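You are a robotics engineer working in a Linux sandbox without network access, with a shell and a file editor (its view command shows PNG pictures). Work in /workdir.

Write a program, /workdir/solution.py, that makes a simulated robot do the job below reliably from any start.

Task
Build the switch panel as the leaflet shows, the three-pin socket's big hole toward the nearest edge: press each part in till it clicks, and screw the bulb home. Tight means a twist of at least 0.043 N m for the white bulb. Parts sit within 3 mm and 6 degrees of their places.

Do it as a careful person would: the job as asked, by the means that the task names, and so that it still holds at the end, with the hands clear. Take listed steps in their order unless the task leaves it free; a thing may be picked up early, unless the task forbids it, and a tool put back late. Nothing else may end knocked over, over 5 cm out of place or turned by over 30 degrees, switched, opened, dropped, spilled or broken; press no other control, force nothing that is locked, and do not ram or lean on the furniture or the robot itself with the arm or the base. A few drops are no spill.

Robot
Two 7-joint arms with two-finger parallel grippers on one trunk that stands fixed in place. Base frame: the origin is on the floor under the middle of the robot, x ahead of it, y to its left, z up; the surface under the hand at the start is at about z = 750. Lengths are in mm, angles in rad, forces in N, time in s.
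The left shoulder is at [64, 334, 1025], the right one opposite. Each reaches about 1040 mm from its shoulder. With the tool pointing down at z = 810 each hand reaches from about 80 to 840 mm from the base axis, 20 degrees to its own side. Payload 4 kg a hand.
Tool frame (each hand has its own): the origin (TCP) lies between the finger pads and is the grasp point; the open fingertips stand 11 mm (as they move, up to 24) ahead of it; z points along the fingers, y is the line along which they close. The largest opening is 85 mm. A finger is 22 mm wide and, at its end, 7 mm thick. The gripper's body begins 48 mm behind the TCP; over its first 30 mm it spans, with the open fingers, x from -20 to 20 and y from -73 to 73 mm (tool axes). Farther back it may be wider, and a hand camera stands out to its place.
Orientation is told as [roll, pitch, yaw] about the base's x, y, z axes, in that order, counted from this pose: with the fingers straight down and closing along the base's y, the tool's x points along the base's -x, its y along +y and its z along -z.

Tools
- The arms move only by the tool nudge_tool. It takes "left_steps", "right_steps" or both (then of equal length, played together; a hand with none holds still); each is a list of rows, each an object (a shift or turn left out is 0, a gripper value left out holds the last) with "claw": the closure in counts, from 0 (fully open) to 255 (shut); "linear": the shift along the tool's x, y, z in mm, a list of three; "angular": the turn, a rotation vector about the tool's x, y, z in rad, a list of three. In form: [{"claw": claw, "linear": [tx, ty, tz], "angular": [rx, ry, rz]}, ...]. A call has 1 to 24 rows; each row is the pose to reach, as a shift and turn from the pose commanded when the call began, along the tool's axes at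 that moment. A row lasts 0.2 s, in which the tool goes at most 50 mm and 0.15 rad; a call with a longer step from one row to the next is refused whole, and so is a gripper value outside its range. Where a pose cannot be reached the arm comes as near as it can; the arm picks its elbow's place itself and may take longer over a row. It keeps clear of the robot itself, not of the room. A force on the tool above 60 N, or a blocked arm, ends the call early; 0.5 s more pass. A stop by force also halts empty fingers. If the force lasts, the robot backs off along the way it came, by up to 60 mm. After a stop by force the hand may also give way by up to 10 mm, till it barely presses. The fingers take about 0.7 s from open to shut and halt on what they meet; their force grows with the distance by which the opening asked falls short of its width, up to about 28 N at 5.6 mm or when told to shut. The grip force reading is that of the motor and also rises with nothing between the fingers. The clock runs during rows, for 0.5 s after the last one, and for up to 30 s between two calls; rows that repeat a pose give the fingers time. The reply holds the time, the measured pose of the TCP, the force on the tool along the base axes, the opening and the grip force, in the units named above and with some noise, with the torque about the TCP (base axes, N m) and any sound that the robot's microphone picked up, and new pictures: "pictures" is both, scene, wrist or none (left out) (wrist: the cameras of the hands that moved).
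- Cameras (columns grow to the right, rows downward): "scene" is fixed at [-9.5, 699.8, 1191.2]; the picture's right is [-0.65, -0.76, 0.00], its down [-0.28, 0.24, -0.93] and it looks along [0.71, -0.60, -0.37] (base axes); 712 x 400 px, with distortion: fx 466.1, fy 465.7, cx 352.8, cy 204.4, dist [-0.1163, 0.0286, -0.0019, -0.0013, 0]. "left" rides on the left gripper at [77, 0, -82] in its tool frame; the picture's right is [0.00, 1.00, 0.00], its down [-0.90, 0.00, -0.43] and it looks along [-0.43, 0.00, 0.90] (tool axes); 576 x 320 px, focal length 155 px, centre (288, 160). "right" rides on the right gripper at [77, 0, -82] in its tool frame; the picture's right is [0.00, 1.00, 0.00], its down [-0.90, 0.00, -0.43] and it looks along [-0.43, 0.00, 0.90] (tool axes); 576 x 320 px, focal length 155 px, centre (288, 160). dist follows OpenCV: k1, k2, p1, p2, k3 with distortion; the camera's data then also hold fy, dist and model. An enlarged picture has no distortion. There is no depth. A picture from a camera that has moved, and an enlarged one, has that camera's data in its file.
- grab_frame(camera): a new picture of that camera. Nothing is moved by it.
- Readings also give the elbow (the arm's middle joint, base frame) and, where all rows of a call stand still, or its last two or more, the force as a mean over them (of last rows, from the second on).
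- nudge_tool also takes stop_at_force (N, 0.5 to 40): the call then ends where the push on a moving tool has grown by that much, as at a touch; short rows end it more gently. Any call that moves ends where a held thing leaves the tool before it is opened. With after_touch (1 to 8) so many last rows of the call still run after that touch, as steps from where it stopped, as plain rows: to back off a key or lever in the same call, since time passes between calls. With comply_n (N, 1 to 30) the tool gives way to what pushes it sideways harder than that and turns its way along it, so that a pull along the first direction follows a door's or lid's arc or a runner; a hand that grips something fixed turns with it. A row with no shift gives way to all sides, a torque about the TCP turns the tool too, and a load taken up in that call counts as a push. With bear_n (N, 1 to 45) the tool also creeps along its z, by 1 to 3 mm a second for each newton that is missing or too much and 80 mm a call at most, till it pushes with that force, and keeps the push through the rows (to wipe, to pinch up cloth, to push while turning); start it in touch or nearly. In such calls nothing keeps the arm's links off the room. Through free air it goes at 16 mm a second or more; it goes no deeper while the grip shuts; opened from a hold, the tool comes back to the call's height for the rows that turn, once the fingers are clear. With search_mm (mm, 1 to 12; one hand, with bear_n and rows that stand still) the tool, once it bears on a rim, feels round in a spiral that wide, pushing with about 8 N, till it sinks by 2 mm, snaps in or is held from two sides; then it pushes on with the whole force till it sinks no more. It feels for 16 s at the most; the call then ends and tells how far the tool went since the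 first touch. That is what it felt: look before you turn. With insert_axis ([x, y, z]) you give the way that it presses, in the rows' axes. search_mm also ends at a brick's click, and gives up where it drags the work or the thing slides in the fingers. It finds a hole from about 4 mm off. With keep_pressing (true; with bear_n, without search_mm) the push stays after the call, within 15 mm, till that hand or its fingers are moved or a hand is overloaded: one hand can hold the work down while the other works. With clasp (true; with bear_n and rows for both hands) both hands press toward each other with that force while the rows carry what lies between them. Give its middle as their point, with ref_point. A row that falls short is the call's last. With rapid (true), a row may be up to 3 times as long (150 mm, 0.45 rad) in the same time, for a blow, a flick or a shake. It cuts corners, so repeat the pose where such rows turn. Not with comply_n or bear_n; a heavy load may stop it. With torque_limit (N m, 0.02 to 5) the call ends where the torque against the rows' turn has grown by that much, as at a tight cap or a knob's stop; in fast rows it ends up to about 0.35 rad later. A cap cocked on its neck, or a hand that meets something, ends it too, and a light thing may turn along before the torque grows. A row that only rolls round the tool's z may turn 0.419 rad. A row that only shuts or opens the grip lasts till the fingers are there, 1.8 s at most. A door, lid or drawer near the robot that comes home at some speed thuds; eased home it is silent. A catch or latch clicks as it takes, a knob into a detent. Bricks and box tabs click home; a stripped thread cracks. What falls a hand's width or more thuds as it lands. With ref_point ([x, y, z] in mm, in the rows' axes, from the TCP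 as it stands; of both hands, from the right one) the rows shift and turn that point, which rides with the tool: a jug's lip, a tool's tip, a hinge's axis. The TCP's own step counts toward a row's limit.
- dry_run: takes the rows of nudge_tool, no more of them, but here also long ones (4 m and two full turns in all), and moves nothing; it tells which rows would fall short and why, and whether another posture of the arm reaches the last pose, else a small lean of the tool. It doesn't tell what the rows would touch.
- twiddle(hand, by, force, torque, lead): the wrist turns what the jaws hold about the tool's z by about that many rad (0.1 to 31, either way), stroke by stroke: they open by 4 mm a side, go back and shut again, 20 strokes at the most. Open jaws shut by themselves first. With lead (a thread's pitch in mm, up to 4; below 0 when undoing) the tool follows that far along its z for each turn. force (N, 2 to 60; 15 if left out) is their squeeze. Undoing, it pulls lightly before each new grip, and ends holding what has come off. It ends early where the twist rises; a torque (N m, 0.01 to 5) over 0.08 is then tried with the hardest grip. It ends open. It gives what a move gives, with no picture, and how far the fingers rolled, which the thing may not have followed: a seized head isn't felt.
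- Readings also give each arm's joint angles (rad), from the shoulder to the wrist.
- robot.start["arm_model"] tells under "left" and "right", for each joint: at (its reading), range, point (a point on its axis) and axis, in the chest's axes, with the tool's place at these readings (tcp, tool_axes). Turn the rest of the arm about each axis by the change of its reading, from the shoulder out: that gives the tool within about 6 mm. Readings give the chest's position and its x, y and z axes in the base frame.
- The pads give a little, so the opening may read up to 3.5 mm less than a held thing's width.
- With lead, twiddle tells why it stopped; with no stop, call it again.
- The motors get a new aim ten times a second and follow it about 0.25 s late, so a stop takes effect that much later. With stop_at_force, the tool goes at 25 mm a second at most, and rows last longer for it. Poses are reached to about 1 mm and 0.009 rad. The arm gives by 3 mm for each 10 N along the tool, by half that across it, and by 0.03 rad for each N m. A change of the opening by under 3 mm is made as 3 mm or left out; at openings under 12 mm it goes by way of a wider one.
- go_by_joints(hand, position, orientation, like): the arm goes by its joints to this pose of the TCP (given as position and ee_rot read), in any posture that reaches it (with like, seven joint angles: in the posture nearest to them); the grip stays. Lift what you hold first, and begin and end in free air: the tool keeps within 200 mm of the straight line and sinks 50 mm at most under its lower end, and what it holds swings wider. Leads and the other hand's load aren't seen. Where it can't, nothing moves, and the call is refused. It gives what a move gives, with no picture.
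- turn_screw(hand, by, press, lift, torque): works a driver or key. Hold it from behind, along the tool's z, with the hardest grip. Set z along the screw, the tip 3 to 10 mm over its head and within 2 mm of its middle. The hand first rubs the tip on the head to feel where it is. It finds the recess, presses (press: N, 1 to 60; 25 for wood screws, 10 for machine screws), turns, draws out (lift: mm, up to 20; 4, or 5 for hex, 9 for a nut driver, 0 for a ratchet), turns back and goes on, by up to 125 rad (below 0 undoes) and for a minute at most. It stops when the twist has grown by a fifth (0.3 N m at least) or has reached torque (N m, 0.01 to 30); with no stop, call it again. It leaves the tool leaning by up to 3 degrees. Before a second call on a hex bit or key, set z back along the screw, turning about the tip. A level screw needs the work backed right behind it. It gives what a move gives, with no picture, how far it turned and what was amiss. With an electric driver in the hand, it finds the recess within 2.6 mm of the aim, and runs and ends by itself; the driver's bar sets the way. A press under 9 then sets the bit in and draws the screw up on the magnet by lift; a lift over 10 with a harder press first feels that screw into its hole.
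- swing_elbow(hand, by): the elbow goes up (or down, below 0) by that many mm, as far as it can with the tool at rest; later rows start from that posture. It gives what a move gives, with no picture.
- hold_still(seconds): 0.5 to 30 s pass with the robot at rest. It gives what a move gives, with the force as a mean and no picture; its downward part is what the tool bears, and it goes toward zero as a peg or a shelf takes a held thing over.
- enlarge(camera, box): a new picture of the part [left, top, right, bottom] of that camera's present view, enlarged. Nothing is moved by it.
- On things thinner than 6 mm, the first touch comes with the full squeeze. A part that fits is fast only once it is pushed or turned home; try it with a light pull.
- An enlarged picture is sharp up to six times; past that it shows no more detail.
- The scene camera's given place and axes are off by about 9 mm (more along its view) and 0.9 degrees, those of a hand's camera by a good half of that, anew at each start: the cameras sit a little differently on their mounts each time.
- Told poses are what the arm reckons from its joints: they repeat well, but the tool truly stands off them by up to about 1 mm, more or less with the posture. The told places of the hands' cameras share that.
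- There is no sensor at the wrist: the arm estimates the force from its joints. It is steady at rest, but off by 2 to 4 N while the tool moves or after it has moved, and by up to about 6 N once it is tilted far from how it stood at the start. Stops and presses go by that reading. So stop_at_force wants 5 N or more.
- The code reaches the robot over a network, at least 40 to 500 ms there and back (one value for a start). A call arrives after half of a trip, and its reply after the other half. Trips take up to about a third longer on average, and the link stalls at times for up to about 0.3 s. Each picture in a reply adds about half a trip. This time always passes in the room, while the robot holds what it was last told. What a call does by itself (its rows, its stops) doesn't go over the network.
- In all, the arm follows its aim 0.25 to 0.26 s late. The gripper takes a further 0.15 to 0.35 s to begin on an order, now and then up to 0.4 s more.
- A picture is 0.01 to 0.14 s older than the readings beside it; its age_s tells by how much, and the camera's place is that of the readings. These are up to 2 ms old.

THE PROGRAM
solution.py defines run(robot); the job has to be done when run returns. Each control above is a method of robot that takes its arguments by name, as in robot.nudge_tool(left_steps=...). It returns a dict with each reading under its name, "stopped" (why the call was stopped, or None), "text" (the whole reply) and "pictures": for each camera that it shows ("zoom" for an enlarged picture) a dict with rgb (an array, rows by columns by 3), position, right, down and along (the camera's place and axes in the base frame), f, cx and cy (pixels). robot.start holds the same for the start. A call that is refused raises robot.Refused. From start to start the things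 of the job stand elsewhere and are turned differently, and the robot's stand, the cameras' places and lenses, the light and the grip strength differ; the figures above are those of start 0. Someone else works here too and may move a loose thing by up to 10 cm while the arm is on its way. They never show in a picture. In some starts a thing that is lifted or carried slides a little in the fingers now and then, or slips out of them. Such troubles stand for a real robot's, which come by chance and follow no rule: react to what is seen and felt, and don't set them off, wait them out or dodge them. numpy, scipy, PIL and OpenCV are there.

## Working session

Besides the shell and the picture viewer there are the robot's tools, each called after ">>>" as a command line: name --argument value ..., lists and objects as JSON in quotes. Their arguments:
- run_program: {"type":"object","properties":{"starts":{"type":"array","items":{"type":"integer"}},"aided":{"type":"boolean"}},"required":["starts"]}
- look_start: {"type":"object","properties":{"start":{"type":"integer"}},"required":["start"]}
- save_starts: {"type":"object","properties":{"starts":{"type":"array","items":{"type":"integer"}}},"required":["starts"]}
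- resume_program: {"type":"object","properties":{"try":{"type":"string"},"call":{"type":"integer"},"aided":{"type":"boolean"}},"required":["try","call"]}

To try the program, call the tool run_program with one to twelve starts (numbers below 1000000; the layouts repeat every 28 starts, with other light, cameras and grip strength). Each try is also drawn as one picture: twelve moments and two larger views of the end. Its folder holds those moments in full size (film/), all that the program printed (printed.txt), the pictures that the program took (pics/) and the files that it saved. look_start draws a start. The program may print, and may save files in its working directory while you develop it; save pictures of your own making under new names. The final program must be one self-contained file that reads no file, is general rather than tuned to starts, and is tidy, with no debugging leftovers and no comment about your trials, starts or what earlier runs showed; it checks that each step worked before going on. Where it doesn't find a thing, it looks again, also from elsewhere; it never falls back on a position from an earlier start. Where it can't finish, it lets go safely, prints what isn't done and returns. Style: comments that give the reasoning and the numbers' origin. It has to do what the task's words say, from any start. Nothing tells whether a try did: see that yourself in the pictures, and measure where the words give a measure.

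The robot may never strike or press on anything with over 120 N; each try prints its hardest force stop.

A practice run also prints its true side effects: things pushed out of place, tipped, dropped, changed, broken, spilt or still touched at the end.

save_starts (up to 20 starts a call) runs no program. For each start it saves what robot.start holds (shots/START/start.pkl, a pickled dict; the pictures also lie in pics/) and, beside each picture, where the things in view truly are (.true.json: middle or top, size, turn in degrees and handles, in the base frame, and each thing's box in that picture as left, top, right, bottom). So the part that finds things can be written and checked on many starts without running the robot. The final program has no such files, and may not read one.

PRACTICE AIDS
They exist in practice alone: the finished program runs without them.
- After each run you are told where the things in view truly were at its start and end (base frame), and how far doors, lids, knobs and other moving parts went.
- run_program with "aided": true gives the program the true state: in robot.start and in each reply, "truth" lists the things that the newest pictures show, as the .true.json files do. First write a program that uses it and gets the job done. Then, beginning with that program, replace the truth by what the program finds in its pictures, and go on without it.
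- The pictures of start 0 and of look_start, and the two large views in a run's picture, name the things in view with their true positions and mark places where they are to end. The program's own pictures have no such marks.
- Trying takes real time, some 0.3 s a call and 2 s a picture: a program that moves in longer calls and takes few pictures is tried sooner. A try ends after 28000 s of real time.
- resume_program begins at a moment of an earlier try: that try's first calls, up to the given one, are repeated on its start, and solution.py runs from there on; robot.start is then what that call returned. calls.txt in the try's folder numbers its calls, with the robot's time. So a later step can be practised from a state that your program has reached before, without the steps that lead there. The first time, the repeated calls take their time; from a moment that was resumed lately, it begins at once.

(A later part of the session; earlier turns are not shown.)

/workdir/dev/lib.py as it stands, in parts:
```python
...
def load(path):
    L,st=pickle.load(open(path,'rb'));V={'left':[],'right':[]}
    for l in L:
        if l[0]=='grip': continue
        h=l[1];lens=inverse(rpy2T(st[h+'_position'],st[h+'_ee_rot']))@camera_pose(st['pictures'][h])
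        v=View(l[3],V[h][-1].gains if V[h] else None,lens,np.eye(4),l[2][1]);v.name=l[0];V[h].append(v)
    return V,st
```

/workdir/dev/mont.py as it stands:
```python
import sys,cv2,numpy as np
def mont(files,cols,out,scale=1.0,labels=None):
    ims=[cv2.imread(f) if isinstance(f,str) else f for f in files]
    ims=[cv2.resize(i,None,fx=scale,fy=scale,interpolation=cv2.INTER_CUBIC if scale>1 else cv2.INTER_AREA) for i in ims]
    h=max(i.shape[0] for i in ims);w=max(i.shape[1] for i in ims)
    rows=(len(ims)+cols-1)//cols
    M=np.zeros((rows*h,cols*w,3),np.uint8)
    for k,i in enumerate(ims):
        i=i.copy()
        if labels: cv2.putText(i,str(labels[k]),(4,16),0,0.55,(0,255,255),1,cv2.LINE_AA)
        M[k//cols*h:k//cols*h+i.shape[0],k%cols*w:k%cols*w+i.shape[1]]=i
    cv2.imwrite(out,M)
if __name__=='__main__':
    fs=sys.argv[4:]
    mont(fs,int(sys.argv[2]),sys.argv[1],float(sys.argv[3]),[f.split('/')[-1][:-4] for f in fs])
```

```bash
cd /workdir && cat src/35_find.py src/40_kin.py
```

```text
# ----------------------------------------------------------------------------------------------
# Finding the panel and the parts
# ----------------------------------------------------------------------------------------------

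def ground_grid(middle, half, cell, z):
    """Points (rows along y, columns along x) of a level square."""
    steps = np.arange(-half, half + 1) * cell
    x, y = np.meshgrid(middle[0] + steps, middle[1] + steps)
    return np.stack([x, y, np.full_like(x, z)], -1)


def paint(canvas, solids, T, eye, to_pixels, value):
    """Draw a thing's solids, which are stacked along its z, from far to near."""
    height = apply(inverse(T), eye)[2]
    for solid in sorted(solids, key=lambda s: -abs(s.centre[2] - height)):
        corners = np.clip(to_pixels(apply(T, solid.points)) * 8, -80000, 80000).astype(np.int32)
        cv2.fillConvexPoly(canvas, cv2.convexHull(corners), value(solid), shift=3)


def find_panel(views):
    """The panel is the largest olive patch that the pictures agree on at the level of its top."""
    level = TABLE + PANEL_HEIGHT
    grid = ground_grid((600, 0), 150, 4.0, level)
    odds, seen = zip(*(view.odds_at(grid) for view in views))
    olive = sum(o[..., COLOURS.index("olive")] * s for o, s in zip(odds, seen)) / np.maximum(sum(seen), 1)
    patches, count = ndimage.label(ndimage.binary_opening(olive > 0.5))
    for number in 1 + np.argsort(-np.bincount(patches.ravel())[1:])[:3]:
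        middle, size, angle = cv2.minAreaRect(grid[patches == number][:, :2].astype(np.float32))
        if abs(max(size) - 340) > 50 or abs(min(size) - 180) > 50:
            continue
        angle = np.radians(angle + 90 * (size[1] > size[0]))
        best = max(views, key=lambda view: view.shows(np.array([(*middle, level)]) + [(x, y, 0) for x, y in product(
            (-120, 0, 120), repeat=2)]).sum() - view.pixel(np.array((*middle, level))))
        fits = [fit([best], PANEL, pose((*middle, level)) @ turn(Z * a), sigma=(20, 20, 8, .02, .02, .1), reach=16)
                for a in (angle, angle + np.pi)]
        T, quality = max(fits, key=lambda f: f[1])
        if quality > 0.45:
            return pose((*T[:2, 3], level)) @ turn(Z * np.arctan2(T[1, 0], T[0, 0]))
    return None


def calibrate(views, T, others=()):
    """The hand cameras sit some 5 mm and 0.5 degrees off their told poses. From each camera's views of the
    panel, which lies flat on the table, find these errors (the mounts) together with the panel's pose."""
    start, mounts = T, [np.eye(4) for _ in views]
    stiffness = 10 * np.diag(np.array([50, 50, 0.01, 1e-4, 1e-4, 1] + ([4] * 3 + [0.01] * 3) * len(views)) ** -2.0)
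    for reach in (18, 10, 5, 3, 3):
        equations = []
        for hand, view in ((hand, view) for hand, own in enumerate(views) for view in own):
            pixels = max(3.0, reach / view.pixel(T[:3, 3]))
            rows, offset, sure = edge_equations(view, PANEL, T, others, pixels, 400)
            moment = rows[:, 3:] + np.cross(T[:3, 3] - view.eye, rows[:, :3])
            full = np.c_[rows, np.zeros((len(rows), 6 * len(views)))]
            full[:, 6 * hand + 6:6 * hand + 12] = -np.c_[rows[:, :3] @ view.camera[:3, :3], moment @ view.camera[:3, :3]]
            equations.append((full, offset, sure))
        pull = np.concatenate([start[:3, 3] - T[:3, 3], np.zeros(3), *(-untwist(mount) for mount in mounts)])
        step = robust_solve(*(np.concatenate(a) for a in zip(*equations)), stiffness, pull, max(0.8, reach / 5))
        T = pose(T[:3, 3] + step[:3], turn(step[3:6])[:3, :3] @ T[:3, :3])
        for hand, own in enumerate(views):
            mounts[hand] = mounts[hand] @ twist(step[6 * hand + 6:6 * hand + 12])
            for view in own:
                view.remount(mounts[hand])
    return T, mounts


def blobs(view, colour, expected):
    """The places of part-sized patches of about this colour that the known things don't account for."""
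    alike = ALIKE[COLOURS.index(colour)] > 0.3
    explained = cv2.dilate(np.append(alike, False)[expected].astype(np.uint8), np.ones((9, 9)))
    mask = (view.odds()[..., alike].sum(-1) > 0.5) & (explained == 0) & ~view.hidden()
    mask = cv2.morphologyEx(mask.astype(np.uint8), cv2.MORPH_OPEN, np.ones((3, 3)))
    _, patches, stats, middles = cv2.connectedComponentsWithStats(mask)
    for number in range(1, len(stats)):
        place = view.on_level(middles[number] + 0.5, TABLE + 14)
        area = stats[number, cv2.CC_STAT_AREA] * view.pixel(place) ** 2
        if 130 < area < 7000:
            yield place
        if 2200 < area < 7000:   # it may be two parts in touch
            uv = np.argwhere(patches == number)[:, ::-1] + 0.5
            along = (uv - uv.mean(0)) @ np.linalg.svd(uv - uv.mean(0), full_matrices=False)[2][0]
            yield from (view.on_level(uv[side * along > 0].mean(0), TABLE + 14) for side in (1, -1))


def match(view, kind, poses, slack, cell):
    """Slide a part from each pose along the table, by up to slack mm, to where its colours are like the
    picture's. The score is the share of it that is alike, less what spills over its outline."""
    half, free, rim = int(46 / cell), int(slack / cell), 2 * round(4.5 / cell) + 1
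    size = 2 * half + 1
    middle = apply(poses[0], kind.middle)
    odds, seen = view.odds_at(ground_grid(middle, half + free, cell, middle[2]))
    colours = list(dict.fromkeys(COLOURS.index(solid.colour) for solid in kind.solids))
    alike = np.where(seen[..., None], odds @ ALIKE[colours].T, np.float32(0.3))
    windows = np.lib.stride_tricks.sliding_window_view(alike, (size, size), (0, 1)).reshape((2 * free + 1) ** 2, -1)

    def to_pixels(points):
        flat = view.eye + (points - view.eye) * ((middle[2] - view.eye[2]) / (points[:, 2:] - view.eye[2]))
        return (flat - middle)[:, :2] / cell + half

    canvas = np.zeros((len(poses), size, size), np.uint8)
    for sheet, T in zip(canvas, poses):
        paint(sheet, kind.solids, T, view.eye, to_pixels, lambda s: 1 + colours.index(COLOURS.index(s.colour)))
    templates = (canvas[:, None] == 1 + np.arange(len(colours))[:, None, None]).astype(np.float32)
    templates[:, 0] -= (np.array([cv2.dilate(sheet, np.ones((rim, rim))) for sheet in canvas]) > 0) & (canvas == 0)
    scores = templates.reshape(len(poses), -1) @ windows.T / np.count_nonzero(canvas, axis=(1, 2))[:, None]
    down, across = np.divmod(scores.argmax(1), 2 * free + 1)
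    return [(score, shifted(T, ((x - free) * cell, (y - free) * cell, 0)))
            for score, T, x, y in zip(scores.max(1), poses, across, down)]


def best_views(views, place, count=3):
    """The sharpest and steepest views of a place, each from another standpoint."""
    around = place + 32 * np.array([X, -X, Y, -Y, 0 * X])
    chosen = []
    for view in sorted(views, key=lambda view: view.pixel(place) / max(unit(view.eye - place)[2], 0.1) ** 2
                       + 0.6 * np.sum(~view.shows(around))):
        if view.shows(around).sum() > 3 and all(np.linalg.norm(view.eye - other.eye) > 60 for other in chosen):
            chosen.append(view)
    return chosen[:count]


def explain(views, kinds, place, known):
    """The ways in which one of some kinds of part may lie at a place: (score, kind, pose) triples."""
    views = best_views(views, place)
    if not views:
        return []
    # A real part has the table or the panel round it, which rules out the pictures on the leaflet.
    odds, seen = views[0].odds_at(ground_grid(place, 8, 7.0, place[2]))
    if odds[seen][:, [COLOURS.index("wood"), COLOURS.index("olive")]].sum(1).mean() < 0.25:
        return []
    guesses = []
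    for kind in kinds:
        for rest in kind.rests:
            turns = 24 // kind.turns if abs(rest[2, 2]) > 0.999 else 24
            poses = [pose((*place[:2], TABLE)) @ turn(Z * k * np.pi / 12) @ rest for k in range(turns)]
            found = sorted(match(views[0], kind, poses, 18, 2.2), key=lambda f: -f[0])
            # The runner-up is worth a fit only if it is turned quite another way.
            others = [f for f in found if gap(f[1], found[0][1])[1] > 0.6]
            guesses += [(score, kind, T) for score, T in found[:1] + others[:1]]
    guesses.sort(key=lambda g: -g[0])

    def likeness(kind, T):
        return np.mean([match(view, kind, [T], 2, 1.4)[0][0] for view in views])

    out = []
    for score, kind, T in guesses[:6]:
        if score < max(0.35, 0.8 * guesses[0][0]):
            break
        # It may lie on something. Then it is nearer along the first view's ray, as the other views tell.
        rise = 0
        if len(views) > 1 and likeness(kind, T) < 0.85 * score:
            ray = views[0].eye - apply(T, kind.middle)
            rise = max(range(0, 70, 7), key=lambda h: likeness(kind, shifted(T, ray * h / ray[2])) + 0.04 * (h == 0))
            T = shifted(T, ray * rise / ray[2])
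        sigma = (6, 6, 6, .15, .15, .3) if rise else (6, 6, 1, .02, .02, .3)
        T, quality = fit(views, kind.solids, T, known, sigma, reach=5, count=120)
        out.append((quality * max(likeness(kind, T), 0), kind, T))
    return out


def find_parts(views, wanted, known):
    """The best (kind, pose, score) triples, at most one for each entry of wanted, among the things not known."""
    families = {}
    for kind in dict.fromkeys(wanted):
        families.setdefault(tuple(ALIKE[COLOURS.index(kind.colour)] > 0.3), []).append(kind)
    guesses, expected = [], [view.expected(known) for view in views]
    for kinds in families.values():
        places = [place for view, colours in zip(views, expected) for place in blobs(view, kinds[0].colour, colours)]
        tried = []
        for place in filter(in_reach, places):
            if all(np.linalg.norm(place - other) > radius for other, radius in tried):
                found = explain(views, kinds, place, known)
                tried += [(place, 17)] + [(apply(T, kind.middle), 30) for score, kind, T in found if score > 0.55]
                guesses += found
    found, wanted = [], list(wanted)
    for score, kind, T in sorted(guesses, key=lambda g: -g[0]):
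        middle = apply(T, kind.middle)
        if score > 0.25 and kind in wanted and all(np.linalg.norm(middle - apply(U, k.middle)) > 26 for k, U, _ in found):
            wanted.remove(kind)
            found.append((kind, T, score))
    return found


def in_reach(place):
    """An arm reaches 1040 mm from its shoulder, which is 275 mm over the table."""
    return place[0] > 180 and np.hypot(place[0] - 64, abs(place[1]) - 334) < 1000 and abs(place[1]) < 680
# ----------------------------------------------------------------------------------------------
# The arm's kinematics
# ----------------------------------------------------------------------------------------------

DOWN = np.diag([-1.0, 1.0, -1.0])   # the tool's axes at roll, pitch and yaw 0


def zyz(R):
    """Angles a, b, c with R = Rz(a) Ry(b) Rz(c) and b >= 0."""
    return np.stack([np.arctan2(R[..., 1, 2], R[..., 0, 2]), np.arccos(np.clip(R[..., 2, 2], -1, 1)),
                     np.arctan2(R[..., 2, 1], -R[..., 2, 0])], -1)


def mirrored(angles):
    """The other set of z-y-z angles for the same turn."""
    return (angles * (1, -1, 1) + (2 * np.pi, np.pi, 2 * np.pi)) % (2 * np.pi) - np.pi


class Kinematics:
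    """With all joints at 0 the arm points straight up and its axes are z, y, z, y, z, y, z in turn.
    They miss each other by 12 mm at most, so a ball shoulder and a ball wrist are model enough
    for choosing postures; the robot itself finds the exact ones."""

    def __init__(self, model, chest):
        points, axes = np.array(model["point"]), unit(np.array(model["axis"]))
        points, tool = points + chest, pose(np.array(model["tcp"]) + chest, np.array(model["tool_axes"]).T)
        for j, reading in enumerate(model["at"]):
            back = pose(points[j]) @ turn(-axes[j] * reading) @ pose(-points[j])
            points[j + 1:], axes[j + 1:], tool = apply(back, points[j + 1:]), axes[j + 1:] @ back[:3, :3].T, back @ tool
        self.points, self.axes, self.tool = points, axes, tool
        self.signs = np.sign(axes.sum(1))
        self.low, self.high = np.array(model["range"]).T
        self.shoulder = np.r_[points[0, :2], points[1, 2]]
        self.upper, self.fore = points[3, 2] - points[1, 2], points[5, 2] - points[3, 2]
        self.hand = tool[2, 3] - points[5, 2]

    def forward(self, joints):
        """The tool's pose, the elbow and the wrist."""
        T, places = np.eye(4), []
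        for point, axis, angle in zip(self.points, self.axes, joints):
            places.append(apply(T, point))
            T = T @ pose(point) @ turn(axis * angle) @ pose(-point)
        return T @ self.tool, places[3], places[5]

    def limbs(self, T, swivel):
        """For tool poses (n) and turns of the elbow from straight up (m): the directions of the upper
        arm and the forearm (n, m, 3) and the distance from shoulder to wrist (n)."""
        reach = T[:, :3, 3] - self.hand * T[:, :3, 2] - self.shoulder
        span, out = np.linalg.norm(reach, axis=1), unit(reach)[:, None]
        cosine = np.clip((self.upper ** 2 + span ** 2 - self.fore ** 2) / (2 * self.upper * span), -1, 0.9999)
        side = unit(np.cross(Z, out))
        lift = np.cos(swivel)[:, None] * np.cross(out, side) + np.sin(swivel)[:, None] * side
        upper = cosine[:, None, None] * out + np.sqrt(1 - cosine ** 2)[:, None, None] * lift
        return upper, unit(reach[:, None] - self.upper * upper), span

    def strain(self, T, swivel=np.radians(np.arange(-60, 61, 20)), best=True):
        """0 for tool poses that are reached with ease, up to 1 near a limit, inf beyond."""
        upper, fore, span = self.limbs(T, swivel)
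        bend = angle_between(fore, T[:, None, :3, 2])
        elbow = self.shoulder + self.upper * upper
        longest = self.upper + self.fore
        # Each term is a margin in units of a comfortable one. Stretched out, or with the wrist straight,
        # small moves of the tool take large ones of the joints.
        margins = np.broadcast_arrays((longest - 9 - span[:, None]) / 50, (span[:, None] - 275) / 50,
                                      (self.high[5] - 0.1 - bend) / 0.3, (bend - 0.12) / 0.3,
                                      (elbow[..., 1] * np.sign(self.shoulder[1]) - 40) / 100)
        least = np.min(margins, axis=0)
        strain = np.where(least > 0, (1 - np.minimum(least, 1)) ** 2 + 0.15 * swivel ** 2, np.inf)
        return strain.min(1) if best else strain

    def postures(self, T, swivel):
        """The joint angles (n, m, 4, 7) for each pose and swivel, with shoulder and wrist either way over."""
        upper, fore, _ = self.limbs(T, swivel)
        hinge = unit(np.cross(upper, fore))
        shoulder = zyz(np.stack([np.cross(hinge, upper), hinge, upper], -1))
        forearm = np.stack([np.cross(hinge, fore), hinge, fore], -1)
        wrist = zyz(np.swapaxes(forearm, -1, -2) @ (T[:, None, :3, :3] @ self.tool[:3, :3].T))
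        elbow = angle_between(upper, fore)[..., None]
        return np.stack([np.concatenate([s, elbow, w], -1) for s in (shoulder, mirrored(shoulder))
                         for w in (wrist, mirrored(wrist))], -2) * self.signs

    def choose(self, poses, now):
        """Postures for the first of some poses from which the others are reached without passing a
        joint's limit, the best first."""
        swivel = np.radians(np.arange(-60, 61, 10))
        poses = np.array(poses)
        joints = self.postures(poses, swivel)
        room = np.minimum(joints - self.low, self.high - joints)[..., [0, 1, 2, 4, 6]].min((0, -1))
        jump = np.abs(np.diff(joints, axis=0)).max((0, -1), initial=0)
        strain = np.minimum(self.strain(poses, swivel, best=False), 5).max(0)[:, None]
        cost = (strain + 3 * np.clip(1 - room / 0.45, 0, None) ** 2 + 0.5 * jump ** 2
                + 0.03 * np.sum((joints[0] - now) ** 2, axis=-1))
        order = np.argsort(cost, axis=None)
        return joints[0].reshape(-1, 7)[order[room.ravel()[order] > 0.02]]
```

```bash
cd /workdir && cat dev/lib.py dev/d1.py dev/d2.py dev/e4.py && head -c 3500 dev/summ.txt && cat dev/train.py
```

```text
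import sys,pickle,time,glob,json
sys.path.insert(0,'/workdir/dev')
for f in sorted(glob.glob('/workdir/src/*.py')): exec(compile(open(f).read(),f,'exec'))
from mont import mont
np.set_printoptions(precision=2,suppress=True,linewidth=170)
NAMES={'white switch':SWITCH,'porcelain fuse':FUSE,'red indicator':LAMP,'two-pin socket':TWO_PIN,'three-pin socket':THREE_PIN,'fan regulator':REGULATOR,'batten holder':HOLDER,'blue knob':KNOB}
def rpy2T(p,r): return pose(p,Rotation.from_euler('xyz',r).as_matrix()@DOWN)
def truth_of(n):
    out={}
    for c in('left','right','scene'):
        for t in json.load(open(f'/workdir/shots/{n%28}/pics/000_{c}.true.json'))['things']: out[tuple(t['centre'])]=t
    return list(out.values())
def overlay(view,items,scale=1):
    im=cv2.resize(np.clip(view.rgb,0,255).astype('u1')[...,::-1],None,fx=scale,fy=scale,interpolation=cv2.INTER_CUBIC)
    for i,(solids,T) in enumerate(items):
        s=outline_samples(view,solids,T,items[:i]+items[i+1:],300)
        if s is None: continue
        for u in view.project(s[0])*scale: cv2.circle(im,(int(u[0]*16-8),int(u[1]*16-8)),8,(255,0,255),-1,cv2.LINE_AA,4)
    return im
def load(path):
    L,st=pickle.load(open(path,'rb'));V={'left':[],'right':[]}
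    for l in L:
        if l[0]=='grip': continue
        h=l[1];lens=inverse(rpy2T(st[h+'_position'],st[h+'_ee_rot']))@camera_pose(st['pictures'][h])
        v=View(l[3],V[h][-1].gains if V[h] else None,lens,np.eye(4),l[2][1]);v.name=l[0];V[h].append(v)
    return V,st
exec(open('/workdir/dev/lib.py').read())
import os
for path in sys.argv[1:]:
    n=int(path.split('start')[1].split('/')[0]);t=time.time()
    V,st=load(path+'/log.pkl');views=V['left']+V['right'];tr=truth_of(n)
    P=find_panel(views);t1=time.time()
    if P is None: print(n,'NO PANEL');continue
    P,M=calibrate([V['left'],V['right']],P);t2=time.time()
    F=find_parts([v for v in views if v.name!='wide'],KIT,[(PANEL,P)])
    print(n,P[:3,3]-[x['centre'] for x in tr if 'box' in x['name']][0],V['left'][0].gains,V['right'][0].gains,'time %.1f %.1f %.1f'%(t1-t,t2-t1,time.time()-t2),len(F))
    out=[]
    for k,T,s in F:
        c=apply(T,k.middle);d=[np.linalg.norm(c-x['centre']) for x in tr if NAMES.get(x['name']) is k]
        out.append('%s %.2f'%(k.name[:3] if k not in(SWITCH,BLACK_PLUG) else k.name[6:9] if k is SWITCH else 'blk',s)+(' OFF %.0f'%min(d) if d and min(d)>4 else ' up%.0f'%(apply(T,k.points)[:,2].min()-750) if abs(apply(T,k.points)[:,2].min()-750)>3 else ''))
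    print('    ',' | '.join(out))
    items=[(PANEL,P)]+[(k.solids,T) for k,T,s in F]
    pickle.dump((P,M,[(k.name,T,s) for k,T,s in F]),open(f'dev/found{n}.pkl','wb'))
    mont([overlay(v,items) for v in views if v.name=='tile'],4,f'view/a{n}.png',.85)
exec(open('/workdir/dev/lib.py').read())
path=sys.argv[1];n=int(path.split('start')[1].split('/')[0]);V,st=load(path+'/log.pkl');P,M,F=pickle.load(open(f'dev/found{n}.pkl','rb'));tr=truth_of(n)
for h,m in zip(('left','right'),M):
    for v in V[h]: v.remount(m)
views=[v for v in V['left']+V['right'] if v.name!='wide']
ex=explain;ims=[];lab=[]
def explain(views,kinds,place,known):
    t=time.time();o=ex(views,kinds,place,known);bv=best_views(views,place)
    near=min(tr,key=lambda x:np.linalg.norm(place-x['centre']));d=np.linalg.norm(place-near['centre'])
    o2=sorted(o,key=lambda g:-g[0])
    print(kinds[0].colour,place[:2].round(),near['name'][-6:] if d<25 else '-','%.1f'%(time.time()-t),len(bv),[(k.name[-6:],round(float(s),2),[round(float(match(v,k,[T],2,1.4)[0][0]),2) for v in bv],round(apply(T,k.points)[:,2].min()-750)) for s,k,T in o2[:2]])
    if o2 and (d<25 and o2[0][0]<.6 or d>25 and o2[0][0]>.25):
        for v in bv:
            im=overlay(v,[(o2[0][1].solids,o2[0][2])],2);c=(v.project(place)*2).astype(int);im=np.pad(im,((100,100),(100,100),(0,0)));ims.append(im[c[1]:c[1]+200,c[0]:c[0]+200]);lab.append('%d %d %.2f'%(*place[:2],o2[0][0]))
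    return o
find_parts(views,KIT,[(PANEL,P)]);mont(ims,9,'view/b.png',1,lab)
def tilted(P,lean_dir,lean,yaw):
    R=turn(np.cross(-Z,[np.cos(lean_dir),np.sin(lean_dir),0])*lean)[:3,:3]@turn([0,0,yaw])[:3,:3]@DOWN
    return pose(P,R)
def travel(b,h,goal):
    K=b.kin[h];q0=b.q(h)
    qs=K.choose([goal],q0)
    qs=[q for q in qs if q[5]>0 and q[1]>-0.3]
    if not qs: print('no posture');return
    q1=qs[0]
    s=np.linspace(0,1,90)
    path=[K.forward(q0+(q1-q0)*k)[0] for k in s]
    e0=b.T(h)[:3,3]-path[0][:3,3];e1=goal[:3,3]-path[-1][:3,3];r1=Rotation.from_matrix(goal[:3,:3]@path[-1][:3,:3].T).as_rotvec()
    path=[pose(T[:3,3]+e0*(1-k)+e1*k,turn(r1*k)[:3,:3]@T[:3,:3]) for T,k in zip(path,s)]
    for T in path: T[2,3]=max(T[2,3],min(goal[2,3],b.T(h)[2,3]))
    way=[];last=b.T(h)
    for i,T in enumerate(path):
        if i==len(path)-1: way+=[T,T];break
        d,a=gap(last,path[i+1])
        if d>47 or a>0.145: way.append(T);last=T
    while way:
        now=inverse(b.T(h));rows=[untwist(now@T) for T in way[:24]]
        b.last=b.r.nudge_tool(**{h+'_steps':[dict(linear=r[:3].tolist(),angular=r[3:].tolist()) for r in rows]})
        way=way[24:]
        if b.last['stopped'] or gap(b.T(h),inverse(now)@twist(rows[-1]))[0]>12: print('short',h,goal[:3,3],b.last['stopped']);break
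def station(eye,lean,yaw=np.pi,lean_dir=0):
    T=tilted([0,0,0],lean_dir,lean,yaw);return shifted(T,np.array(eye)-(T@CAM)[:3,3])
def run(robot):
    t0=time.time();b=XBot(robot)
    box=[t for t in robot.start['truth'] if 'box' in t['name']][0]['centre']
    travel(b,'right',station([420,-480,1170],0.17))
    for h,s in(('left',1),('right',-1)):
        for x,y,lean,aims in((420,480,.17,(370,560)),(720,400,.42,(720,880)),(720,60,.42,(720,880)),(430,60,.17,(370,560))):
            if not (h=='right' and y==480): travel(b,h,station([x,y*s,1170],lean))
            b.zoom(h,[x,y*s,750],1,'wide')
            for a in aims: b.zoom(h,[a,min(y,370)*s,750],2.6,'tile')
        for yaw in(np.pi-1.2,np.pi+1.2):
            T=tilted([0,0,0],np.arctan2(box[1]-330*s,box[0]-60),0.3,yaw);C=T@CAM
            T=shifted(T,np.array([box[0],box[1],792])-C[:3,2]*230-C[:3,3])
            travel(b,h,T);b.zoom(h,[box[0],box[1],792],1.5,'calib')
        if h=='left': travel(b,h,station([420,480,1170],0.17))
    if abs(box[0]-484)<2:
        travel(b,'right',tilted([480,-200,1040],np.pi/2,np.radians(75),-np.pi/2))
        for yaw,w in ((np.pi/2,85),(np.pi,85),(np.pi,40),(np.pi/2,10)):
            b.claw('left',counts(w));travel(b,'left',tilted([480,150,900],0,0,yaw))
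            for z,zm in((950,4),(1030,2)):
                b.zoom('right',[480,150,z],zm,'grip');b.log[-1]+=(b.T('left'),b.last['left_grip_width'])
    pickle.dump((b.log,{k:v for k,v in robot.start.items()}),open('log.pkl','wb'))
    print('real',time.time()-t0,t0,'sim',b.last['time'])
== 0 [490.4, 338.7, 1082.3] [433.2, -154.9, 1067.1] [0.1, -0.1, 1024.8] [  -9.5  699.8 1191.2] 155.4 155.4
    switch panel box [698, 60, 777] [340, 180, 55] -90 0 
    white switch [458, 104, 762] [24, 57, 30] -46 80 
    white switch [719, 396, 762] [24, 57, 30] -73 80 
    white switch [634, 473, 762] [24, 57, 30] -135 80 
    white switch [877, 332, 762] [24, 57, 30] -20 80 
    white switch [430, 363, 762] [24, 57, 30] 84 80 
    white switch [652, 318, 762] [24, 57, 30] 116 80 
    porcelain fuse [840, 46, 762] [24, 60, 34] -67 90 
    porcelain fuse [767, 307, 762] [24, 60, 34] 42 90 
    porcelain fuse [869, 458, 762] [24, 60, 34] -20 90 
    red indicator [401, -237, 762] [24, 57, 29] -31 80 
    two-pin socket [606, -321, 762] [24, 57, 24] 104 0 
    three-pin socket [672, -197, 762] [40, 57, 24] 169 0 
    fan regulator [540, 73, 767] [48, 57, 35] -48 0 
    batten holder [599, -168, 772] [54, 54, 44] 82 0 
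    blue knob [873, -225, 758] [28, 28, 17] -101 0 
== 1 [498.5, 217.0, 1004.5] [480.8, -254.4, 1057.1] [0.1, 0.1, 1024.8] [ 278.2 -946.5 1271.2] 155.4 155.4
    switch panel box [598, -40, 777] [340, 180, 55] -90 0 
    white switch [424, -47, 762] [24, 57, 30] -159 80 
    white switch [734, 167, 762] [24, 57, 30] -107 80 
    white switch [392, 50, 762] [24, 57, 30] -80 80 
    white switch [569, 202, 762] [24, 57, 30] 48 80 
    white switch [580, 309, 762] [24, 57, 30] 176 80 
    white switch [511, 338, 762] [24, 57, 30] 96 80 
    porcelain fuse [742, 9, 762] [24, 60, 34] 42 90 
    porcelain fuse [839, 263, 762] [24, 60, 34] -38 90 
    porcelain fuse [737, 254, 762] [24, 60, 34] -43 90 
    red indicator [412, -245, 762] [24, 57, 29] -108 80 
    two-pin socket [461, -168, 762] [24, 57, 24] -80 0 
    three-pin socket [363, -369, 762] [40, 57, 24] -137 0 
    fan regulator [738, -153, 767] [48, 57, 35] -120 0 
    batten holder [452, -331, 772] [54, 54, 44] -96 0 
    blue knob [573, -339, 758] [28, 28, 17] -28 0 
== 2 [509.2, 190.9, 1008.8] [476.7, -261.1, 1016.7] [0.1, 0.0, 1024.8] [ 314.6  944.5 1084.6] 155.4 155.4
    switch panel box [598, 10, 777] [340, 180, 55] -90 0 
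    white switch [599, 243, 762] [24, 57, 30] -57 80 
    white switch [389, 421, 762] [24, 57, 30] 121 80 
    white switch [730, 234, 762] [24, 57, 30] 104 80 
    white switch [438, 225, 762] [24, 57, 30] -90 80 
    white switch [387, 49, 762] [24, 57, 30] 152 80 
    white switch [741, 421, 762] [24, 57, 30] 169 80 
    porcelain fuse [739, 29, 762] [24, 60, 34] 61 90 
    porcelain fuse [377, 153, 762] [24, 60, 34] 151 90 
    porcelain fuse [543, 368, 762] [24, 60, 34] -28 90 
    red indicator [464, -172, 762] [24, 57, 29] 162 80 
    two-pin socket [353, -357, 762] [24, 57, 24] -174 0 
    three-pin socket [329, -114, 762] [40, 57, 24] -67 0 
    fan regulator [712, -436, 767] [48, 57, 35] -163 0 
    batten holder [879, -279, 772] [54, 54, 44] -35 0 
    blue knob [750, -140, 758] [28, 28, 17] -111 0 
== 3 [445.2, 116.5, 1085.2] [543.7, -352.2, 1002.3] [0.1, -0.0, 1024.8] [  35.7 -892.4 1321.1] 155.4 155.4
    switch panel box [598, -90, 777] [340, 180, 55] -90 0 
    white switch [368, -17, 762] [24, 57, 30] -124 80 
    white switch [325, 82, 762] [24, 57, 30] 159 80 
    white switch [397, 225, 762] [24, 57, 30] -66 80 
    white switch [817, 256, 762] [24, 57, 30] 31 80 
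    white switch [648, 151, 762] [24, 57, 30] -127 80 
    white switch [528, 132, 762] [24, 57, 30] 133 80 
    porcelain fuse [625, 365, 762] [24, 60, 34] 156 exec(open('/workdir/dev/lib.py').read())
K={k.name:k for k in KIT};data={c:[] for c in COLOURS};rng=np.random.default_rng(0)
for path in sys.argv[1:]:
    n=int(path.split('start')[1].split('/')[0]);V,st=load(path+'/log.pkl');tr=truth_of(n)
    P,M,F=pickle.load(open(f'dev/found{n}.pkl','rb'))
    good=[]
    for name,T,s in F:
        k=K[name];c=apply(T,k.middle);d=[np.linalg.norm(c-x['centre']) for x in tr if NAMES.get(x['name']) is k]
        if (d and min(d)<4) or (not d and s>0.3): good.append((k.solids,T))
    for h,m in zip(('left','right'),M):
        for v in V[h]:
            if v.name=='wide': continue
            v.remount(m)
            uv=np.stack(np.meshgrid(np.arange(0,576,2)+.5,np.arange(0,320,2)+.5),-1)
            d,b,c=(a.reshape(uv.shape[:2]) for a in cast([(PANEL,P)]+good,v.eye,v.rays(uv).reshape(-1,3)))
            g=v.on_level(uv,750.);tab=(g[...,0]>330)&(g[...,0]<800)&(abs(g[...,1])<470)&(c<0)
            t=tones(cv2.GaussianBlur(v.rgb,(0,0),.7))[::2,::2];ok=~cv2.dilate(v.hidden().astype('u1'),np.ones((9,9)))[::2,::2].astype(bool)
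            near=ndimage.binary_dilation(c>=0,iterations=6)
            woodish=np.hypot((t[...,0]-.24)/.14,(t[...,1]+.35)/.25)<1
            c[tab&woodish&(near|(rng.random(c.shape)<.1))]=0
            for i,name in enumerate(COLOURS):
                m_=(c==i)&ok
                if name=='wood': m_&=~ndimage.binary_dilation(c>0,iterations=1)
                else: m_=ndimage.binary_erosion(m_,np.ones((2,2)) if name in('brass',) else None)
                if name in('white','dark','brown'): m_&=(b>0)|(rng.random(c.shape)<.1)
                data[name].append(t[m_])
def gmm(x,k):
    x=x[rng.permutation(len(x))[:30000]];q=np.quantile(x[:,2],(np.arange(k)+.5)/k)
    mu=np.tile(np.median(x,0),(k,1));mu[:,2]=q;sd=np.tile(x.std(0),(k,1));w=np.ones(k)/k
    for _ in range(40):
        d2=(((x[:,None]-mu)/sd)**2).sum(2);p=w*(1+d2/7)**-5/sd.prod(1);r=p/p.sum(1,keepdims=True);u=r*10/(7+d2)
        mu=(u.T@x)/u.sum(0)[:,None];sd=np.sqrt(np.einsum('nk,nkj->kj',u,(x[:,None]-mu)**2)/r.sum(0)[:,None]);w=r.mean(0)
    return w,mu,sd
for name in COLOURS:
    x=np.concatenate(data[name]);w,mu,sd=gmm(x,2 if name in('wood','white','dark','brown','grey','red','olive') else 1)
    for a,b,c in zip(w,mu,sd): print(name,len(x),'%.2f'%a,b,c)
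```

View /workdir/start0/pics/000_scene.png

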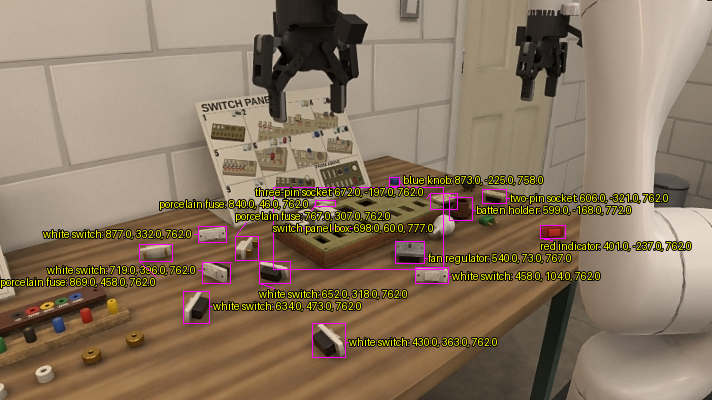

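```bash
cd /workdir && cat dev/xb.py dev/mont.py; python3 - <<'E'
import pickle
L,st=pickle.load(open('runs/011_start7/log.pkl','rb'))
print(st.keys()); print(st['pictures']['left'].keys()); print(L[1][3].keys(),L[1][3]['rgb'].shape,L[1][3]['f'],L[1][3]['cx'],L[1][3]['cy'])
E
ls runs/011_start7 runs/011_start7/pics | head -30; head -c 1500 runs/011_start7/calls.txt; du -sh runs; df -h /workdir | tail -1
```

```text
import pickle,time
np.set_printoptions(precision=2,suppress=True,linewidth=160)
def rpy2T(p,r): return pose(p,Rotation.from_euler('xyz',r).as_matrix()@DOWN)
CAM=pose([76.7,0,-81],np.array([[0,1,0],[-0.9029,0,-0.4299],[-0.4299,0,0.9029]]).T)
CAM[:3,:3]=Rotation.from_matrix(CAM[:3,:3]).as_matrix()
def tipz(w): return 11-44+np.sqrt(57.49**2-(37-(85.4-w)/2)**2)
class Bot:
    def __init__(s,robot):
        s.r=robot; s.last=robot.start; s.log=[]
        st=robot.start if 'arm_model' in robot.start else pickle.loads(ARM)
        s.kin={h:Kinematics(st['arm_model'][h],np.array(st['chest position'])) for h in('left','right')}
    def T(s,h): return rpy2T(s.last[h+'_position'],s.last[h+'_ee_rot'])
    def q(s,h): return np.array(s.last[h+'_joint angles'])
    def move(s,h,T,claw=None,step=45,astep=0.14,hold=0,**kw):
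        while True:
            six=untwist(inverse(s.T(h))@T)
            n=max(1,int(np.ceil(max(np.linalg.norm(six[:3])/step,np.linalg.norm(six[3:])/astep))))
            m=min(n,24-hold)
            rows=[dict(linear=(six[:3]*(i+1)/n).tolist(),angular=(six[3:]*(i+1)/n).tolist()) for i in range(m)]
            if m==n: rows+= [dict(rows[-1]) for _ in range(hold)]
            if claw is not None:
                for r in rows: r['claw']=claw
            s.last=s.r.nudge_tool(**{h+'_steps':rows},**kw)
            if s.last['stopped'] or m==n: return s.last
    def rel(s,h,d,n=1,hold=0,claw=None,**kw):
        d=s.T(h)[:3,:3].T@np.array(d,float)
        rows=[dict(linear=(d*min(i+1,n)/n).tolist()) for i in range(n+hold)]
        if claw is not None:
            for r in rows: r['claw']=claw
        s.last=s.r.nudge_tool(**{h+'_steps':rows},**kw); return s.last
    def claw(s,h,c,n=1):
        s.last=s.r.nudge_tool(**{h+'_steps':[dict(claw=int(c))]*n}); return s.last
    def goj(s,h,T,then=()):
        qs=s.kin[h].choose([T,*then],s.q(h))
        t0=s.last['time'];t=time.time();q0=s.q(h)
        try:
            s.last=s.r.go_by_joints(hand=h,position=T[:3,3].tolist(),orientation=Rotation.from_matrix(T[:3,:3]@DOWN).as_euler('xyz').tolist(),like=qs[0].tolist())
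        except s.r.Refused as e:
            print('REFUSED',e,q0,qs[0]); return None
        print(' goj',h,'dq',np.abs(qs[0]-q0).max().round(2),'off',s.q(h)-qs[0],s.err(h,T),s.last['stopped'],round(s.last['time']-t0,1),round(time.time()-t,1))
        return s.last
    def err(s,h,T): return np.r_[s.T(h)[:3,3]-T[:3,3],1000*Rotation.from_matrix(s.T(h)[:3,:3]@T[:3,:3].T).as_rotvec()]
    def zoom(s,h,P,z,name=''):
        c=apply(inverse(s.T(h)@CAM),P);u,v=np.array([288,160])+155.4*c[:2]/c[2]; w,hh=288/z,160/z
        u=np.clip(u,w,576-w); v=np.clip(v,hh,320-hh)
        r=s.r.enlarge(camera=h,box=[int(round(x)) for x in(u-w,v-hh,u+w,v+hh)])
        s.zr=r; s.log.append((name,h,(s.T(h),s.last[h+'_grip_width']),r['pictures']['zoom']))
        return r['pictures']['zoom']
    def say(s,h,tag=''):
        r=s.last
        print(tag,'t',r['time'],s.T(h)[:3,3],'F',r[h+'_force'],'M',r[h+'_moment'],'w',r[h+'_grip_width'],r[h+'_grip_force'],r['stopped'] or '',[l for l in r['text'].split('\n') if not l.startswith(('left','right','time','chest'))] or '')
def camaim(P,dist,yaw,pitch):
    T=rpy2T([0,0,0],[0,pitch,yaw]); C=T@CAM
    return shifted(T,np.array(P,float)-C[:3,2]*dist-C[:3,3])
def fingers(w):
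    t=tipz(w)
    S=[]
    for s in(1,-1):
        S.append(slab('dark',23,8,t-38,t+0.3,at=(0,s*(w/2+3.8))))
        S.append(Solid(np.array([(x,s*(w/2+y),t+z) for x in(-14,14) for y,z in((0,-38),(0,-55),(34,-55),(30,-42),(10,-12))]),'dark'))
    return S
def grasp(g,c,a,depth,w):
    c=unit(np.array(c,float));a=unit(np.array(a,float))
    return pose(np.array(g)+a*(depth-tipz(w)),np.array([np.cross(c,a),c,a]).T)
def counts(w): return int(np.clip(np.interp(w,[0,28.1,58.1,85.2],[228,170,80,0]),0,255))
class XBot(Bot):
    mount={'left':twist(np.array([-0.356,-0.656,-0.262,-1.841e-3,15.844e-3,-3.047e-3])),'right':twist(np.array([0.703,-6.583,7.028,6.496e-3,-1.224e-3,4.038e-3]))}
    def view(s,h,P,z,name=''):
        v=View(s.zoom(h,P,z,name),np.ones(3),s.mount[h]);v.tool=v.told@inverse(CAM);v.fingers=[(fingers(s.last[h+'_grip_width']),v.tool)];return v
    def ov(s,v,items):
        im=v.raw[...,::-1].copy()
        for i,(solids,T) in enumerate(items):
            q=outline_samples(v,solids,T,items[:i]+items[i+1:],200)
            if q is None: continue
            for u in v.project(q[0]): cv2.circle(im,(int(u[0]*16-8),int(u[1]*16-8)),8,(255,0,255),-1,cv2.LINE_AA,4)
        s.k=getattr(s,'k',0)+1;cv2.imwrite('ov%03d.png'%s.k,im)
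    def locate(s,h,k,T,z=4,sigma=(5,5,1,.02,.02,.2),reach=5,others=()):
        v=s.view(h,T[:3,3],z,k);S=build(k);T1,q=fit([v],S,T,others,sigma=sigma,reach=reach);s.ov(v,[(S,T1)])
        print('  locate',k,round(q,2),T1[:3,3],untwist(inverse(T)@T1)*[1,1,1,57,57,57]);return T1
    def inhand(s,h,k,H,z=3):
        T=s.T(h)@H;v=s.view(h,T[:3,3],z,k);S=build(k);T=v.tool@H
        T1,q=fit([v],S,T,sigma=(2,1,2,.02,.1,.02),axes=v.tool[:3,:3],reach=3);s.ov(v,[(S,T1)])
        H1=inverse(v.tool)@T1
        print('  inhand',k,round(q,2),H1[:3,3]-H[:3,3],untwist(H1@inverse(H))[3:]*57);return H1
    def pick(s,h,k,T,G,w):
        tool=T@G;pre=tool@pose([0,0,-60])
        s.goj(h,shifted(pre,[0,0,40]),[tool]);s.move(h,pre,claw=counts(w+16),hold=2)
        T=s.locate(h,k,T);tool=T@G
        s.move(h,tool,step=20,hold=1);s.say(h,'at');print(s.err(h,tool))
        s.claw(h,255);s.say(h,'shut')
        H=inverse(s.T(h))@T
        s.rel(h,[0,0,60],3,1);s.say(h,'lift')
        return s.inhand(h,k,H)
    def aim(s,h,k,H,PT,seat,above):
        tool=PT@seat@inverse(H)
        s.goj(h,shifted(tool,[0,0,above+60]),[tool]);s.move(h,shifted(tool,[0,0,above]),hold=2)
        H=s.inhand(h,k,H)
        v=s.view(h,(PT@seat)[:3,3],1.5,'panel');S=build('panel');oth=[(build(k),v.tool@H)]+getattr(s,'inst',[])
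        P1,q=fit([v],S,PT,oth,sigma=(3,3,1,.005,.005,.02),reach=3,count=500);s.ov(v,[(S,P1)]+oth)
        print('  panel',round(q,2),untwist(inverse(PT)@P1)*[1,1,1,57,57,57])
        tool=P1@seat@inverse(H)
        d=s.T(h)[:3,3]-v.tool[:3,3];print('  tool vs cam',d)
        return H,P1,tool
import sys,cv2,numpy as np
def mont(files,cols,out,scale=1.0,labels=None):
    ims=[cv2.imread(f) if isinstance(f,str) else f for f in files]
    ims=[cv2.resize(i,None,fx=scale,fy=scale,interpolation=cv2.INTER_CUBIC if scale>1 else cv2.INTER_AREA) for i in ims]
    h=max(i.shape[0] for i in ims);w=max(i.shape[1] for i in ims)
    rows=(len(ims)+cols-1)//cols
    M=np.zeros((rows*h,cols*w,3),np.uint8)
    for k,i in enumerate(ims):
        i=i.copy()
        if labels: cv2.putText(i,str(labels[k]),(4,16),0,0.55,(0,255,255),1,cv2.LINE_AA)
        M[k//cols*h:k//cols*h+i.shape[0],k%cols*w:k%cols*w+i.shape[1]]=i
    cv2.imwrite(out,M)
if __name__=='__main__':
    fs=sys.argv[4:]
    mont(fs,int(sys.argv[2]),sys.argv[1],float(sys.argv[3]),[f.split('/')[-1][:-4] for f in fs])
dict_keys(['stopped', 'text', 'time', 'left_position', 'left_ee_rot', 'left_force', 'left_moment', 'left_grip_width', 'left_grip_force', 'left_joint angles', 'left_elbow', 'right_position', 'right_ee_rot', 'right_force', 'right_moment', 'right_grip_width', 'right_grip_force', 'right_joint angles', 'right_elbow', 'chest position', 'chest axes', 'truth', 'pictures', 'arm_model'])
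dict_keys(['position', 'right', 'down', 'along', 'f', 'cx', 'cy', 'age_s', 'rgb'])
dict_keys(['position', 'right', 'down', 'along', 'f', 'cx', 'cy', 'age_s', 'rgb']) (320, 576, 3) 404.4 182.6 223.7
runs/011_start7:
calls.txt
film
film.png
log.pkl
pics
printed.txt
solution.py

runs/011_start7/pics:
000_left.json
000_left.png
000_right.json
000_right.png
000_scene.json
000_scene.png
006_zoom.json
006_zoom.png
007_zoom.json
007_zoom.png
008_zoom.json
008_zoom.png
010_zoom.json
010_zoom.png
011_zoom.json
011_zoom.png
012_zoom.json
012_zoom.png
015_zoom.json
015_zoom.png
1 5.4 s nudge_tool
2 6.3 s nudge_tool
3 11.8 s nudge_tool
4 11.9 s enlarge
5 12.2 s enlarge
6 12.4 s enlarge
7 15.1 s nudge_tool
8 15.2 s enlarge
9 15.5 s enlarge
10 15.7 s enlarge
11 18.2 s nudge_tool
12 18.4 s enlarge
13 18.6 s enlarge
14 18.9 s enlarge
15 21.2 s nudge_tool
16 21.4 s enlarge
17 21.6 s enlarge
18 21.8 s enlarge
19 24.6 s nudge_tool
20 24.7 s enlarge
21 29.3 s nudge_tool
22 29.5 s enlarge
23 33.1 s nudge_tool
24 33.2 s enlarge
25 33.5 s enlarge
26 33.7 s enlarge
27 36.4 s nudge_tool
28 36.6 s enlarge
29 36.8 s enlarge
30 37.0 s enlarge
31 39.6 s nudge_tool
32 39.8 s enlarge
33 40.0 s enlarge
34 40.2 s enlarge
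35 42.8 s nudge_tool
36 42.9 s enlarge
37 43.1 s enlarge
38 43.4 s enlarge
39 46.1 s nudge_tool
40 46.3 s enlarge
41 50.9 s nudge_tool
42 51.0 s enlarge
273M	runs
/dev/vda        252G  1.8G   80G   3% /
```

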